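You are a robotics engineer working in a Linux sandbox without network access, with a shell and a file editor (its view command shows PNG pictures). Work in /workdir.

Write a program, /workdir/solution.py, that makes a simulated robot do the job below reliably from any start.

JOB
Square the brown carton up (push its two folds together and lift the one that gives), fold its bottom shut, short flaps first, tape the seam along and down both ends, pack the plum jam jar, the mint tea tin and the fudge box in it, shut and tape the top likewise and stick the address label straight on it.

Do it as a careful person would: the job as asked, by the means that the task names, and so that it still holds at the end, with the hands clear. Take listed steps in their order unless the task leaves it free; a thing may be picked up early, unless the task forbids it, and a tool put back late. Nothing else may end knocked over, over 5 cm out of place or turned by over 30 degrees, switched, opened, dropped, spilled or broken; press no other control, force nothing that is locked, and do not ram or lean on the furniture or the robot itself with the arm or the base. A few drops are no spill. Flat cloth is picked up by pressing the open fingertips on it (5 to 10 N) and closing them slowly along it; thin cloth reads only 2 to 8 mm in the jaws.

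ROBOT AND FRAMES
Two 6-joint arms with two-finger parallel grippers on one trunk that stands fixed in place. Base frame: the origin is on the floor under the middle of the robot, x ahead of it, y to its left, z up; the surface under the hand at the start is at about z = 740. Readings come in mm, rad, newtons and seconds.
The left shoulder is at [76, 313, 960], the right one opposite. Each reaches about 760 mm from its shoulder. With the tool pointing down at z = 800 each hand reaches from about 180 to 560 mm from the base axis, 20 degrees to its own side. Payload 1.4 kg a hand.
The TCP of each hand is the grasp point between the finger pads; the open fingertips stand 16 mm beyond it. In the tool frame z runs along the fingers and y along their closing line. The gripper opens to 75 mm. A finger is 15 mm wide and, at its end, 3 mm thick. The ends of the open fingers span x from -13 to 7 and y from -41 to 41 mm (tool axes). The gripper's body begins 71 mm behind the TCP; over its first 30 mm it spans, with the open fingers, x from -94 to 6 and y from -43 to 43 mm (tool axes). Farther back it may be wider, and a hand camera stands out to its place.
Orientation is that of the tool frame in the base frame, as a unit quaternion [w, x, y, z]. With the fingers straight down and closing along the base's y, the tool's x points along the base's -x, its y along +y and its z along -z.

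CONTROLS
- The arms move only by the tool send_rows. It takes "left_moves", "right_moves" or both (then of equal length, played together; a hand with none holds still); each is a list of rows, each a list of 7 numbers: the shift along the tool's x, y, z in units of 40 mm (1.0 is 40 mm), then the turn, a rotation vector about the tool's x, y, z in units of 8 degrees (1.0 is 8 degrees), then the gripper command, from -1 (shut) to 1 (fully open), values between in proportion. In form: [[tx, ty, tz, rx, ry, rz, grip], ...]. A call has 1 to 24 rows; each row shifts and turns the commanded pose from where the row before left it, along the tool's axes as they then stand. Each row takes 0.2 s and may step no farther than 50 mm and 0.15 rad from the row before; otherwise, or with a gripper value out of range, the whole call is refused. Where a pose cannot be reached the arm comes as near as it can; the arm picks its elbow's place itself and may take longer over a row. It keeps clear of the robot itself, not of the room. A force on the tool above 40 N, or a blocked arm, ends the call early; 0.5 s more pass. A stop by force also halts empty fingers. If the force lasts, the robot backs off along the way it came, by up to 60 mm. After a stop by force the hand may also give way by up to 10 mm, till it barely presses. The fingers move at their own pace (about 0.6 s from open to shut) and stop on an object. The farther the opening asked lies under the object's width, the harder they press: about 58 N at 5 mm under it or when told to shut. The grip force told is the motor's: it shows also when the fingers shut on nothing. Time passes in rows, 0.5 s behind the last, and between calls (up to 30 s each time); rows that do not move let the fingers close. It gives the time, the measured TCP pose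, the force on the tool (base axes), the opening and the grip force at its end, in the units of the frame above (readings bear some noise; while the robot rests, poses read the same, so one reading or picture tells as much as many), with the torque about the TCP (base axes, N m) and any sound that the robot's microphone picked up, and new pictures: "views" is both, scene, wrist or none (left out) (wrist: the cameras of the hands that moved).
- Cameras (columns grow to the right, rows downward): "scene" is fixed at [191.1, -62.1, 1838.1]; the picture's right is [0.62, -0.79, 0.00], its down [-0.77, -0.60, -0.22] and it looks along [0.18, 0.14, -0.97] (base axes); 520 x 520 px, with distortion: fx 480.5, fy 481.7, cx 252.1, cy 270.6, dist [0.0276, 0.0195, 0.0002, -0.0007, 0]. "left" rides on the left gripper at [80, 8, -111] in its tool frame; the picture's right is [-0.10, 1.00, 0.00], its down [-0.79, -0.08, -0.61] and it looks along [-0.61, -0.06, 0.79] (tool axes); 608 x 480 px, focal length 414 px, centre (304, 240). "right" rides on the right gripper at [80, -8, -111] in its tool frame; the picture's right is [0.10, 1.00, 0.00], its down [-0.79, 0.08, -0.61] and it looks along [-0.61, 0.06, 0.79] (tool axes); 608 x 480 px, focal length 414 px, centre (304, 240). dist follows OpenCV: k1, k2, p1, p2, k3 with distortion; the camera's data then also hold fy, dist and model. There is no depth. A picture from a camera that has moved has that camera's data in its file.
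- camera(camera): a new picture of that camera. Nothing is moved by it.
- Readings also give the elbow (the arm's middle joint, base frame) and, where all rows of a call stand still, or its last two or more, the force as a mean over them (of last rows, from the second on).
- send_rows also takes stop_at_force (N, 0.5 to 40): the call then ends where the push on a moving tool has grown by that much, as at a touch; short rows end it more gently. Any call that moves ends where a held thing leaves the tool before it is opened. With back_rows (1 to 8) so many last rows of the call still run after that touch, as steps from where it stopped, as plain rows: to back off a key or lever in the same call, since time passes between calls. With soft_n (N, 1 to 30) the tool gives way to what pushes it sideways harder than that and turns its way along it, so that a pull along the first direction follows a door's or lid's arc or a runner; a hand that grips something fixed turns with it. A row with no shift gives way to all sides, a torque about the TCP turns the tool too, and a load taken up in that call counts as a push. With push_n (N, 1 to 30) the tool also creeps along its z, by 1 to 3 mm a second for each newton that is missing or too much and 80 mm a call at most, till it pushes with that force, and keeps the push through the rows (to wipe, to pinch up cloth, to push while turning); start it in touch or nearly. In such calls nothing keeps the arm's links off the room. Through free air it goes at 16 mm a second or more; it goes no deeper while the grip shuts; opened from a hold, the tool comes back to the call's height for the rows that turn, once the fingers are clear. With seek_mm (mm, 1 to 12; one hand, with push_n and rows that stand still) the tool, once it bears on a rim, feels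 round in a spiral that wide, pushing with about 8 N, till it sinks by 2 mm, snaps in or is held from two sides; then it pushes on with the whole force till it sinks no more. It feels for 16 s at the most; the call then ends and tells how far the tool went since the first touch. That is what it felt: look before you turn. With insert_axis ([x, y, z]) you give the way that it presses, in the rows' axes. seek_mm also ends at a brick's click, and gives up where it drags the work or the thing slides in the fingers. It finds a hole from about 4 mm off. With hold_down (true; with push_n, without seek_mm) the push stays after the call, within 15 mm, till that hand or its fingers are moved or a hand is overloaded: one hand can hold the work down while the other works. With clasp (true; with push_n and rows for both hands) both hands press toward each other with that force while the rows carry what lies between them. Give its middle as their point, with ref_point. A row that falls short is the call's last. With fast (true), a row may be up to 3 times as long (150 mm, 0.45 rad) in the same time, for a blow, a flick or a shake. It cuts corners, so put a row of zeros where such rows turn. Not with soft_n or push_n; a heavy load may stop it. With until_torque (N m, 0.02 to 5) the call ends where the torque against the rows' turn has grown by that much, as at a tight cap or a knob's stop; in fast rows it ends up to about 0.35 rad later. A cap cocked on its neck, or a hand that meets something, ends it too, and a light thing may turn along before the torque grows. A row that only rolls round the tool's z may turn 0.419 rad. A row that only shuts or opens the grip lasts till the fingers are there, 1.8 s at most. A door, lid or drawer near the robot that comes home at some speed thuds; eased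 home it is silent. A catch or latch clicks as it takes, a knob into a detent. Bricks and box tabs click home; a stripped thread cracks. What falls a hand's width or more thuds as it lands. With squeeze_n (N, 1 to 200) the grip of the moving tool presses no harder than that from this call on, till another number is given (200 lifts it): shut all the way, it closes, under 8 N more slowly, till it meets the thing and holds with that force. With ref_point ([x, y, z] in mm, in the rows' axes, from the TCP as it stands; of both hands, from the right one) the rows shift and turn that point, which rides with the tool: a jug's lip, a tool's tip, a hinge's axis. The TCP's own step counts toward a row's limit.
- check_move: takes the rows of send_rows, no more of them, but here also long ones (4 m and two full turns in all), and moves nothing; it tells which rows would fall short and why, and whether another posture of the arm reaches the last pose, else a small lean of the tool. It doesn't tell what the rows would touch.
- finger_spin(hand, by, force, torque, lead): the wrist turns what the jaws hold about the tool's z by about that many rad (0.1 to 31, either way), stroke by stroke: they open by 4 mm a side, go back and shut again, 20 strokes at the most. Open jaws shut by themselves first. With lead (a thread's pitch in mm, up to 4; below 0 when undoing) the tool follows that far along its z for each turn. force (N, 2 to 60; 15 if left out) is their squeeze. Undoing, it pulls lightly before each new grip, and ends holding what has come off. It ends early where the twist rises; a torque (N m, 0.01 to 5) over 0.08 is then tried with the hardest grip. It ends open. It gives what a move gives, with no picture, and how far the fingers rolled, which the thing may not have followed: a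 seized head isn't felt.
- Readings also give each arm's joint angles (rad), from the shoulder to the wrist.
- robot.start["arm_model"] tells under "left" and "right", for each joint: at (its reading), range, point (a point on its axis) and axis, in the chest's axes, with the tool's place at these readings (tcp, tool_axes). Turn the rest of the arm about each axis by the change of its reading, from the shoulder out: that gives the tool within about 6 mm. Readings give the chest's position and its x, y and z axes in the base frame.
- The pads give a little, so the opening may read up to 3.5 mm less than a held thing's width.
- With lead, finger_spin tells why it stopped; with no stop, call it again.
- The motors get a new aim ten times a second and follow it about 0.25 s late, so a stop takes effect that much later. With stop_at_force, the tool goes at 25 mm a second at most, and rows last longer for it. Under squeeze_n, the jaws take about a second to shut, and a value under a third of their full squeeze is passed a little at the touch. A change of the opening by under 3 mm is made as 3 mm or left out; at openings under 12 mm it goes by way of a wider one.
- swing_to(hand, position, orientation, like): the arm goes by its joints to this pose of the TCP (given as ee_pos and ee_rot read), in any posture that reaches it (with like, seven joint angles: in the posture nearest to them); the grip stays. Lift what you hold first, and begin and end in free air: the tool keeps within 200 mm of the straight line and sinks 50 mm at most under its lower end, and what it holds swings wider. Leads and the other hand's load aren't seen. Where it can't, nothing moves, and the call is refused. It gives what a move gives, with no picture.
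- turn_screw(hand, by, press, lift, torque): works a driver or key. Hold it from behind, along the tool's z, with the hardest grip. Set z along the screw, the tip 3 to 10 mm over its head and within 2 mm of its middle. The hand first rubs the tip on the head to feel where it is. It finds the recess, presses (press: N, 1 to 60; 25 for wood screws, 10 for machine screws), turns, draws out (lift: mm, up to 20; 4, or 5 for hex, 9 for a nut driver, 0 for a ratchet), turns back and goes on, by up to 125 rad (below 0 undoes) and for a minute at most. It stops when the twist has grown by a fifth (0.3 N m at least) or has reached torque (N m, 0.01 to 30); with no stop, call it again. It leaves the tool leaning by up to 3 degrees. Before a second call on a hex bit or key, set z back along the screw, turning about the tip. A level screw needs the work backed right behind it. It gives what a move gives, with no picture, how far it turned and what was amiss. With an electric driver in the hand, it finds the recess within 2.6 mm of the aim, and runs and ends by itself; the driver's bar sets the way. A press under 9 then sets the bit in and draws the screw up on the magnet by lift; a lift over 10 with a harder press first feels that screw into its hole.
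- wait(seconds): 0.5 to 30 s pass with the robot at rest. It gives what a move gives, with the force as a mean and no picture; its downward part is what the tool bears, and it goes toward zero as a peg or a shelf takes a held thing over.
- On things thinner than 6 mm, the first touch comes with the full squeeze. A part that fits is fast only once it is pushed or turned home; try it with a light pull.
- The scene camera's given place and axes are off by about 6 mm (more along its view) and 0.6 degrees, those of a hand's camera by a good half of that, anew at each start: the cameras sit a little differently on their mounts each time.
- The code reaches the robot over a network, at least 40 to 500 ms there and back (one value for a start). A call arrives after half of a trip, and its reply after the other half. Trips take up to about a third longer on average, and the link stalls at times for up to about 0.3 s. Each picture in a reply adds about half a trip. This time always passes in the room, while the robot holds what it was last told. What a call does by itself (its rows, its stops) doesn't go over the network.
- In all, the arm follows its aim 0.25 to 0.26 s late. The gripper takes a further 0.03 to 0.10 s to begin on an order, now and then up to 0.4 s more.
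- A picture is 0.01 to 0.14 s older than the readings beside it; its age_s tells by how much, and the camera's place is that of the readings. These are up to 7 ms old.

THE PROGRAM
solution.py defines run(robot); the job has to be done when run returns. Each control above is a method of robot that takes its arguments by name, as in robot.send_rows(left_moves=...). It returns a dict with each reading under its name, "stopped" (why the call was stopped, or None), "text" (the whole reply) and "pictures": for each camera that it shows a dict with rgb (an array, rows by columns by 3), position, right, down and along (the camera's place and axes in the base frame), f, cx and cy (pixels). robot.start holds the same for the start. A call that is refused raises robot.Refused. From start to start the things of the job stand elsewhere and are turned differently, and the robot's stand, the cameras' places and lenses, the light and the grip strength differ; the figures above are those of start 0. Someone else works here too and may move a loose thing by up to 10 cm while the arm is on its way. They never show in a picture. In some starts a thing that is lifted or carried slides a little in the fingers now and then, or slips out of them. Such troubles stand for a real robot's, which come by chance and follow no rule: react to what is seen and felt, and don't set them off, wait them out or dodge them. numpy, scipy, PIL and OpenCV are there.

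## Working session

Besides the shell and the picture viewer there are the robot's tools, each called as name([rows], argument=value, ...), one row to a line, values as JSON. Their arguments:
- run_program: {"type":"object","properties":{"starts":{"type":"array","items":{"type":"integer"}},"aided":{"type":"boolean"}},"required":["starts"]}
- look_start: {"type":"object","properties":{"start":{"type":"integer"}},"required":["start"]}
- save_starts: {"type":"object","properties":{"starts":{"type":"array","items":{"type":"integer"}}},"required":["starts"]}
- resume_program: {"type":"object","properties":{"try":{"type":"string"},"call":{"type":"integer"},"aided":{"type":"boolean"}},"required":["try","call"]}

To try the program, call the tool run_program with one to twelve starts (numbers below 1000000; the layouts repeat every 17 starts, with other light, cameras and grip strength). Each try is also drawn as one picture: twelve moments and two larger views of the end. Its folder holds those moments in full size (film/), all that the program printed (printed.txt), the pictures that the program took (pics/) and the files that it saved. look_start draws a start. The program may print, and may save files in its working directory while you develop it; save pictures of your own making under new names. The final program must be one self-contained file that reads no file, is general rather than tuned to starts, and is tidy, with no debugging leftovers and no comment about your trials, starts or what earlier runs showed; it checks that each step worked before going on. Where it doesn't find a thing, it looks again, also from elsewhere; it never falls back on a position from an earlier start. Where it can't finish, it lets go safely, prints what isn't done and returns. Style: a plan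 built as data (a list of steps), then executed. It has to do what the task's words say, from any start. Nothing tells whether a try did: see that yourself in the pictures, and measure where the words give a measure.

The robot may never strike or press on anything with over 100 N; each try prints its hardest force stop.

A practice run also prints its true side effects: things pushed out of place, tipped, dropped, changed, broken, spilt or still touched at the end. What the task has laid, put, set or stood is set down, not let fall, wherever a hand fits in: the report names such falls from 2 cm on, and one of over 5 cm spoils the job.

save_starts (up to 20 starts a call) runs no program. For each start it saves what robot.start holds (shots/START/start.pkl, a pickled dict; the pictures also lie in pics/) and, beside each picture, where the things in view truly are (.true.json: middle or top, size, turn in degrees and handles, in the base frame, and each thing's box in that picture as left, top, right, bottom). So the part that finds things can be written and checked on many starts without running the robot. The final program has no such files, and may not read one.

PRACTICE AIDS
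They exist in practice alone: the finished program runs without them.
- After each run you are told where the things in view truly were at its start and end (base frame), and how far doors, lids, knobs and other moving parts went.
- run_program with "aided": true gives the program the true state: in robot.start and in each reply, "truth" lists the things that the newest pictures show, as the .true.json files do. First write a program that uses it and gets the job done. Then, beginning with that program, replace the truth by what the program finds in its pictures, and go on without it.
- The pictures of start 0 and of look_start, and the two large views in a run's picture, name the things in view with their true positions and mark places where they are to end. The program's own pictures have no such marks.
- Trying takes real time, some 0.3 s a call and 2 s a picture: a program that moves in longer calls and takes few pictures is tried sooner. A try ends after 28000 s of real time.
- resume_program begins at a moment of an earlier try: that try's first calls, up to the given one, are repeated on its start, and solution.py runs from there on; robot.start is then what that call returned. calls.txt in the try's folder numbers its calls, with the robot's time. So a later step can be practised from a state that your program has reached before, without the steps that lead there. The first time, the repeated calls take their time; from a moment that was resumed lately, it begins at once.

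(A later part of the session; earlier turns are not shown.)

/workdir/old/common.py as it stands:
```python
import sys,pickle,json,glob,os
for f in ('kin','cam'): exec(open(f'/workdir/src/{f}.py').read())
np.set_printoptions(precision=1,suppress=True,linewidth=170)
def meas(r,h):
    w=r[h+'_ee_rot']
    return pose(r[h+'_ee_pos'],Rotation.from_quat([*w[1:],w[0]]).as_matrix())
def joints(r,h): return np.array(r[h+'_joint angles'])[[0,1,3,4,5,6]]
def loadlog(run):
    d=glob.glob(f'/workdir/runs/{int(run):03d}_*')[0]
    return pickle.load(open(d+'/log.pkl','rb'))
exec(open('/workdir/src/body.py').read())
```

```bash
cd /workdir && cat src/pack.py src/label.py src/see.py
```

```text
# ---------------------------------------------------------------- packing

FUDGE, JAR, TIN = "fudge box", "plum jam jar", "mint tea tin"
FLOOR = TABLE + 8
# Ways down into the carton: the height over the floor, how far ahead of the spot, and how far tipped back.
# The hand barely fits, and its camera has to pass the near flap's edge with room to spare.
LENGTHWISE_IN = np.array([(205, 36, 13), (125, 38, 13), (69, 42, 21), (39, 42, 26), (21, 22, 11), (0, 0, 0)])
INTO_CORNER = np.array([(205, -12, 0), (150, -12, 0), (100, -8, 0), (55, 0, 0), (25, 0, 0), (0, 0, 0)])


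class Goods:
    """A thing to pack; its frame is in the middle of its foot. Its spot leaves the near flap room to swing in."""

    def __init__(self, name, size, squeeze, weight, spot, way, grips):
        self.name, self.size, self.squeeze, self.weight = name, vec(*size), squeeze, weight
        self.spot, self.way, self.round = vec(*spot), way, size[0] == size[1]
        self.grasps = [pose((along, 0, size[2] - depth), down(0, lean)) @ pose(-TOE) for lean, along, depth in grips]
        self.opening, self.taken_at, self.grasp, self.packed = size[1] + 19, None, None, False

    def in_place(self, carton):
        return carton.T @ pose((*self.spot, FLOOR - carton.T[2, 3]))

    def shape(self, T):
        return (Cylinder if self.round else Box)(T @ pose(self.size[2] / 2 * Z), self.size)

    def balls(self):
        x, y, height = self.size / 2 - 8
        rim = circle(y, 0, 8) if self.round else grid(np.linspace(-x, x, 4), (-y, y), (0,)).T
        return np.c_[np.vstack([rim, rim + (2 * height + 8) * Z]), np.full(2 * len(rim), 8)]


def goods_to_pack():
    slanting = [(lean, 0, 24) for lean in range(45, 61, 5)]
    return [Goods(FUDGE, (100, 45, 40), 22, 1.6, (3, 0), LENGTHWISE_IN, ((15, 20, 28), (20, 28, 28), (24, 34, 28))),
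            Goods(JAR, (54, 54, 68), 35, 2.4, (81, 44), INTO_CORNER, slanting),
            Goods(TIN, (51, 51, 70), 22, 1.2, (82, -40), INTO_CORNER, slanting)]


def picking(grasps):
    """Hand poses before a grasp, at it and with the thing lifted."""
    return np.stack([shifted(grasps @ pose(-25 * Z), 35 * Z), grasps, shifted(grasps, 40 * Z)], -3)


def plan_pick(job, hand, goods, F, grasp):
    heading, = grid(range(0, 360, 10) if goods.round else (0, 180))
    paths = picking(F @ turned(rz(heading)) @ grasp)
    return job.best(hand, paths, goods.opening, want=20, but=("arm", goods.name), touching=("table", "tray"))


def plan_put_in(job, hand, goods, carton, grasp):
    """The hand's way down into the carton, leaning away from the wall that the spot is next to."""
    heights, ahead, tipped = goods.way.T
    aside = np.sign(goods.spot[1])
    yaw, tilt, shift, pitch = grid(range(0, 17, 4), range(4, 15, 2), (0,), (-5, 0, 5)) if aside else grid((0,), (0,), range(-4, 7, 2), range(-6, 7, 3))
    spots = np.c_[goods.spot[0] + ahead, goods.spot[1] * np.interp(heights, (55, 150), (1, 0.85)), heights + FLOOR - carton.T[2, 3]]
    spots = spots + np.c_[shift, 0 * shift, np.hypot(goods.size[0] * sin(pitch), goods.size[1] * sin(tilt)) / 2][:, None]
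    paths = carton.T @ pose(spots, (rz(aside * yaw) @ rx(aside * tilt) @ ry(pitch))[:, None] @ ry(-tipped)) @ grasp
    inside = [Box(b.T, 2 * b.half - (0, 4, 0)) for b in carton.shapes()] + [g.shape(g.in_place(carton)) for g in job.goods.values() if g.packed]
    return job.best(hand, paths, goods.size[1] + 7, tilt / 20 + yaw / 80 + abs(shift) / 20 + abs(pitch) / 12, want=9,
                    but=("arm", "carton", goods.name), avoid=[inside] * len(heights), load=NOTHING)


def plan_packing(job, goods, F):
    """A hand and a grasp with which the goods can be picked up from F and go into the carton."""
    def plan(hand, grasp):
        plan_pick(job, hand, goods, F, grasp)
        plan_put_in(job, hand, goods, job.carton, grasp)
        return hand, grasp

    return job.best_of(plan, itertools.product(HANDS, goods.grasps))


def plan_moving(job, hand, goods, F, goal):
    """The way to move the goods over the table with whatever grasp the hand can make; they roll into line as it shuts."""
    if clearance(placed(goal, goods.balls()), job.shapes(("table", goods.name))) < 12:
        raise Failed(f"no room for the {goods.name}")
    job.need_table(*apply(goal, rectangle(*goods.size[:2])))
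    headings = range(0, 360, 30 if goods.round else 180)
    lean, heading, flip, roll, twist, along = grid(range(-50, 61, 10), headings, headings,
                                                   *[(0,)] * 3 if goods.round else (range(-12, 13, 6), (-14, 0, 14), range(-24, 25, 12)))
    at = turned(rz(heading)) @ pose(np.outer(along, X) + (goods.size[2] - 22) * Z)
    hold = turned(down(0, lean)) @ pose(-TOE)
    paths = np.hstack([picking(F @ at @ turned(rz(twist) @ rx(roll)) @ hold), picking(goal @ turned(rz(flip)) @ at @ hold)[:, ::-1]])
    return job.best(hand, paths, goods.opening, abs(lean) / 100 + abs(roll) / 16 + abs(twist) / 28 + abs(along) / 60, want=20,
                    but=("arm", goods.name), touching=("table", "tray"))


def pick_up(job, hand, goods, plan):
    arm = job.arms[hand]
    job.park(OTHER[hand])
    path = approach(job, hand, goods.name, goods.opening, plan)
    job.ease(**{hand: path[1]})
    job.grasp(hand, goods.size[1] - 10, goods.size[1] + 9, goods.name, path[0], goods.squeeze)
    F = job.frame(goods.name)
    heading = bearing(inv(F) @ path[1, :, 1]) - 90
    F = F @ turned(rz(heading if goods.round else 180 * round(heading / 180)))
    goods.taken_at, goods.grasp = F, inv(F) @ path[1]
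    arm.load, arm.weight = placed(inv(goods.grasp), goods.balls()), (goods.weight, apply(inv(goods.grasp), goods.size[2] / 2 * Z))
    job.move(step=12, hold=1, **{hand: path[2]})
    return path


def plan_setting_ready(job, goods):
    """A hand, and a place on the table to which it can move the goods and from which they can be packed."""
    def plan(hand, place):
        plan_moving(job, hand, goods, job.frame(goods.name), flat(*place, TABLE))
        plan_packing(job, goods, flat(*place, TABLE))
        return hand, place

    options = []
    for hand in HANDS:
        spots = grid(range(300, 561, 25), -SIDE[hand] * np.arange(100, 451, 25), (0,) if goods.round else range(-60, 61, 20)).T
        spots = spots[job.on_table(spots) > 65]
        frames = flat(*spots.T, TABLE)
        free = clearance(placed(frames, goods.balls()), job.shapes(("table", goods.name)), 100.0)
        ease = np.minimum(margin(ik(hand, frames @ goods.grasps[0])), 0.4) + free / 150
        if any(can(plan_moving, job, hand, goods, job.frame(goods.name), F) for F in frames[np.argsort(-ease)[:60:12]]):
            options += [(hand, spot) for spot in spots[np.argsort(-ease)][:60]]
    return job.best_of(plan, options, 4)


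def set_down(job, hand, goods, path, place):
    job.travel(hand, path[0])
    job.ease(**{hand: shifted(path[1], 8 * Z)})
    job.move(step=6, hold=1, **{hand: shifted(path[1], -3 * Z)})
    job.put(goods.name, place)
    job.release(hand, goods.opening, path[2])


def set_back(job, hand, goods):
    set_down(job, hand, goods, picking(goods.taken_at @ goods.grasp)[::-1], job.places[goods.name])


def set_ready(job, goods):
    """Set the goods down where they can be taken as the carton needs it."""
    hand, place = plan_setting_ready(job, goods)
    path = pick_up(job, hand, goods, lambda: plan_moving(job, hand, goods, job.frame(goods.name), flat(*place, TABLE)))
    job.kinds[goods.name] = KINDS[goods.name]
    set_down(job, hand, goods, path[3:], place)


def put_in(job, hand, goods):
    arm = job.arms[hand]
    job.travel(hand, plan_put_in(job, hand, goods, job.carton, goods.grasp)[0])
    see_goods_in_hand(job, hand, goods)
    path = plan_put_in(job, hand, goods, job.carton, goods.grasp)
    job.ease(**{hand: path[1]})
    for k, (T, slack) in enumerate(zip([*path[2:-1], shifted(path[-1], -5 * Z)], (10, 10, 10, 20))):
        job.move(step=8, hold=1, **{hand: T})
        if arm.pose[2, 3] - T[2, 3] > slack:
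            job.move(step=12, **{hand: path[k + 1::-1]})
            raise Failed(f"the {goods.name} met something on its way into the carton")
    goods.packed = True
    job.release(hand, goods.size[1] + 7, *path[-2::-1])


def take_goods(job, goods):
    find(job, goods.name)
    if not can(plan_packing, job, goods, job.frame(goods.name)):
        for other in job.goods.values():
            if other is not goods and not other.packed and not can(plan_setting_ready, job, goods):
                set_ready(job, other)
        set_ready(job, goods)
        find(job, goods.name)
    hand, grasp = plan_packing(job, goods, job.frame(goods.name))
    pick_up(job, hand, goods, lambda: plan_pick(job, hand, goods, job.frame(goods.name), grasp))


def pack(job, name):
    goods, hand = job.goods[name], job.holder(name)
    if hand and not can(plan_put_in, job, hand, goods, job.carton, goods.grasp):
        set_back(job, hand, goods)
    if not job.holder(name):
        take_goods(job, goods)
    put_in(job, job.holder(name), goods)

# ---------------------------------------------------------------- the address label

# The label's frame: origin in the middle of the edge that overhangs the feeder, x along the label.
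LABEL, LABEL_LEVEL, LABEL_ASIDE = vec(114, 76), TABLE + 75, 24.0
LABEL_PINCH, LABEL_DROOP = 15.0, 12.0
LABEL_BALLS = np.array([(x, 0, z, 14) for x in (-28, 22) for z in (35, 65, 100)], float)


def plan_peeling(job, side):
    dip = np.arange(25.0, 56, 5)
    spots = np.array([(-35, 0, 24), (LABEL_PINCH, 0, 3), (LABEL_PINCH, 0, 40), (LABEL_PINCH + 10, 0, 125)])
    paths = flat(*job.places["feeder"], LABEL_LEVEL) @ tip_at(spots, down(0, 90 - dip, side)[:, None])
    return job.best("right", paths, 34, abs(dip - 30) / 25, but=("arm", "label"), touching=("feeder",))


def plan_laying(job, carton, side):
    """The label's far edge touches first and sticks; then the fingers swing down round it."""
    def plan(aside):
        far = seam_of(carton) @ flat(-LABEL[0] / 2, aside, 180)
        dip = np.arange(30.0, 46, 5)
        slopes = np.outer(dip + LABEL_DROOP, (1, 1, 0.7, 0.45, 0.25, 0.12, 0.12, 0.12))
        spots = (LABEL[0] - LABEL_PINCH) * np.stack([-cos(slopes), 0 * slopes, sin(slopes)], -1)
        spots += [45 * Z, 8 * Z, *np.zeros((4, 3)), (-22, 0, 3), (-50, 0, 25)]
        paths = far @ tip_at(spots, down(0, 90 - dip, side)[:, None])
        return far, job.best("right", paths, 10, abs(dip - 35) / 30, want=8, but=("arm", "label"), touching=("carton",), load=NOTHING)

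    return job.best_of(plan, zip((LABEL_ASIDE, -LABEL_ASIDE)))


def peel_label(job):
    def plan(side):
        plan_laying(job, job.carton, side)
        plan_peeling(job, side)
        return side

    find(job, "feeder")
    side = job.best_of(plan, zip((90, -90)))
    path = approach(job, "right", "feeder", 34, lambda: plan_peeling(job, side))
    job.ease(right=path[1])
    job.grasp("right", -1, 3, "label", path[0])
    job.move(step=8, hold=1, right=path[2:])
    job.arms["right"].load, job.label_side = LABEL_BALLS, side


def lay_label(job):
    far, path = plan_laying(job, job.carton, job.label_side)
    job.travel("right", path[0])
    job.ease(right=path[1])
    job.move(step=6, hold=1, right=path[2:6])
    job.release("right", 10, *path[6:])
    job.label = far @ pose(-LABEL[0] * X)


def press_label(job):
    """Dab the label down from end to end; rubbing would drag the carton along."""
    def plan(hand):
        yaw, lean = grid(range(0, 360, 180), range(-50, 51, 10))
        spots = apply(job.label, np.outer(np.linspace(LABEL[0] - 9, 9, 6), X))
        R = job.label[:3, :3] @ ry(lean) @ rz(yaw) @ FINGERS_DOWN
        paths = touch_at(spots, Z, R[:, None])
        return hand, job.best(hand, paths, 40, give(hand, paths[:, 0], Z) / 10, but=("arm",), touching=("carton",))

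    hand, dabs = job.best_of(plan, zip(HANDS))
    job.park(OTHER[hand])
    job.travel(hand, shifted(dabs[0], 40 * Z), 40)
    way = [P for T in dabs for P in (shifted(T, 14 * Z), T, *[loaded(hand, T, -7 * Z)] * 3, T, shifted(T, 14 * Z))]
    job.move(step=12, **{hand: way + [shifted(dabs[-1], 50 * Z)]})

# ---------------------------------------------------------------- looking for things

SURE = {"tray": 0.17, "feeder": 0.6, "gun": 0.38, "carton": 0.48, FUDGE: 0.27, JAR: 0.33, TIN: 0.3}  # least fit of the colours
CLEAR = 0.21  # least fit of the edges
MOVED = 140.0
TABLE_SPOTS = [(-230, -400), (-280, 40), (-100, 330), (-120, -250), (-300, -300), (-80, -500), (-50, 100), (80, 400), (-230, 270)]


def locate(job, name, views, centre, reach):
    """Note the thing's place if the pictures show it; a round one that was dropped may lie on its side."""
    options = []
    for kind, turn in [(KINDS[name], 0)] + [(FALLEN[name], turn) for turn in (0, 180) if name in job.dropped and name in FALLEN]:
        place, fit = kind.search(views, centre, reach)
        if fit > SURE[name]:
            place, score = kind.refine([v for v in views if v.hand], place + (0, 0, turn), job.level(name, place))
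            options += [(score, kind, place)] * bool(score > CLEAR or name == "carton")
    if options:
        _, job.kinds[name], place = max(options, key=lambda option: option[0])
        job.put(name, place)
    return bool(options)


def look_for(job, name):
    """Go over the table with the hands' cameras till the thing shows."""
    views = [job.look("scene")]
    for spot in apply(job.frame("table"), np.c_[TABLE_SPOTS, np.zeros(len(TABLE_SPOTS))]):
        hand = HANDS[int(spot[1] < 0)]
        with contextlib.suppress(Failed):
            job.park(OTHER[hand])
            views.append(job.look_at(hand, spot, 370, dip=65))
            if locate(job, name, views, job.places["table"], 620):
                return
    raise Failed(f"the {name} is not to be found")


def find(job, name):
    """Look afresh at a thing, from two sides."""
    hand = HANDS[int(job.places[name][1] < 0)]
    job.park(OTHER[hand])
    low, high = KINDS[name].edges.min((0, 1)), KINDS[name].edges.max((0, 1))
    target = apply(job.frame(name), (low + high) / 2)
    yaw, size = bearing(target - arm_base(hand)), norm(high - low)
    views = [job.look_at(hand, target - size / 8 * rz(yaw + turn) @ X, 270 + size / 3, yaw + turn, 62) for turn in (-30, 30)]
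    if not locate(job, name, views + [job.look("scene")], job.places[name], MOVED):
        look_for(job, name)


def approach(job, hand, name, opening, plan):
    """Go to the start of the planned way to a thing; gives the way once the thing is seen to be where it leads."""
    path = plan()
    for _ in range(3):
        job.travel(hand, path[0], opening)
        before = job.frame(name)
        if not see_near(job, hand, name):
            find(job, name)
        elif gap(before, job.frame(name))[0] < 8:
            return job.frame(name) @ inv(before) @ path
        path = plan()
    raise Failed(f"the {name} does not stay in its place")


def see_near(job, hand, name):
    place, score = job.kinds[name].refine([job.look(hand)], job.places[name], job.level(name, job.places[name]), 3)
    if score > 0.25:
        job.put(name, place)
    return score > 0.25


def scene_error(job, view):
    """How the scene's camera truly sits, from the things that the hands' cameras have placed."""
    edges = np.vstack([apply(job.frame(name), KINDS[name].edges) for name in job.places])

    def error(x):
        return pose(view.T[:3, 3] + x[..., :3], from_rotvec(x[..., 3:])) @ pose(-view.T[:3, 3])

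    covers = job.shapes(("table", "label", "gun"))
    return error(fit_outline([view], lambda x: carried(inv(error(x)), edges), np.zeros(6), vec(5, 5, 7, 0.6, 0.6, 0.6), lambda x: covers, 20)[0])


def find_things(job):
    hands = [v for v in job.views if v.hand]
    job.put("table", KINDS["table"].refine(hands, KINDS["table"].search(job.views, (550, -150), 400)[0])[0])
    job.put("leaflet", leaflet_place(job.points, hands))
    names = ("tray", "feeder", "gun", "carton", FUDGE, JAR, TIN)
    for name in [n for n in names if not locate(job, n, job.views, job.places["table"], 620)]:
        look_for(job, name)
    del job.things["unexplored"]
    job.scene_error = scene_error(job, job.views.pop())
    job.seen = lying(job.places["carton"], 2)
    job.expect(job.seen)
    see_carton(job)
```

```bash
cd /workdir && tools/b exp/all.py && timeout 500 tools/par tools/sim.py '[14,12]'
```

```text
     roller [ -6.8  10.3 -28.4] [124.6 -34.1 -69.4]
     roller [-10.7  17.5 -34.2] [148.6 -28.8 -57.6]
L14/0 ok 127s 27:brace tr-3 m0.68; 27:brace tr-6 m0.66; 27:tape_seam tr1 m0.67
     roller [-15.3  17.1 -30.9] [134.5 -24.9 -68.4]
     roller [-12.2  15.9 -33.5] [156.2 -16.3 -60.9]
L12/0 ok 115s 
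```

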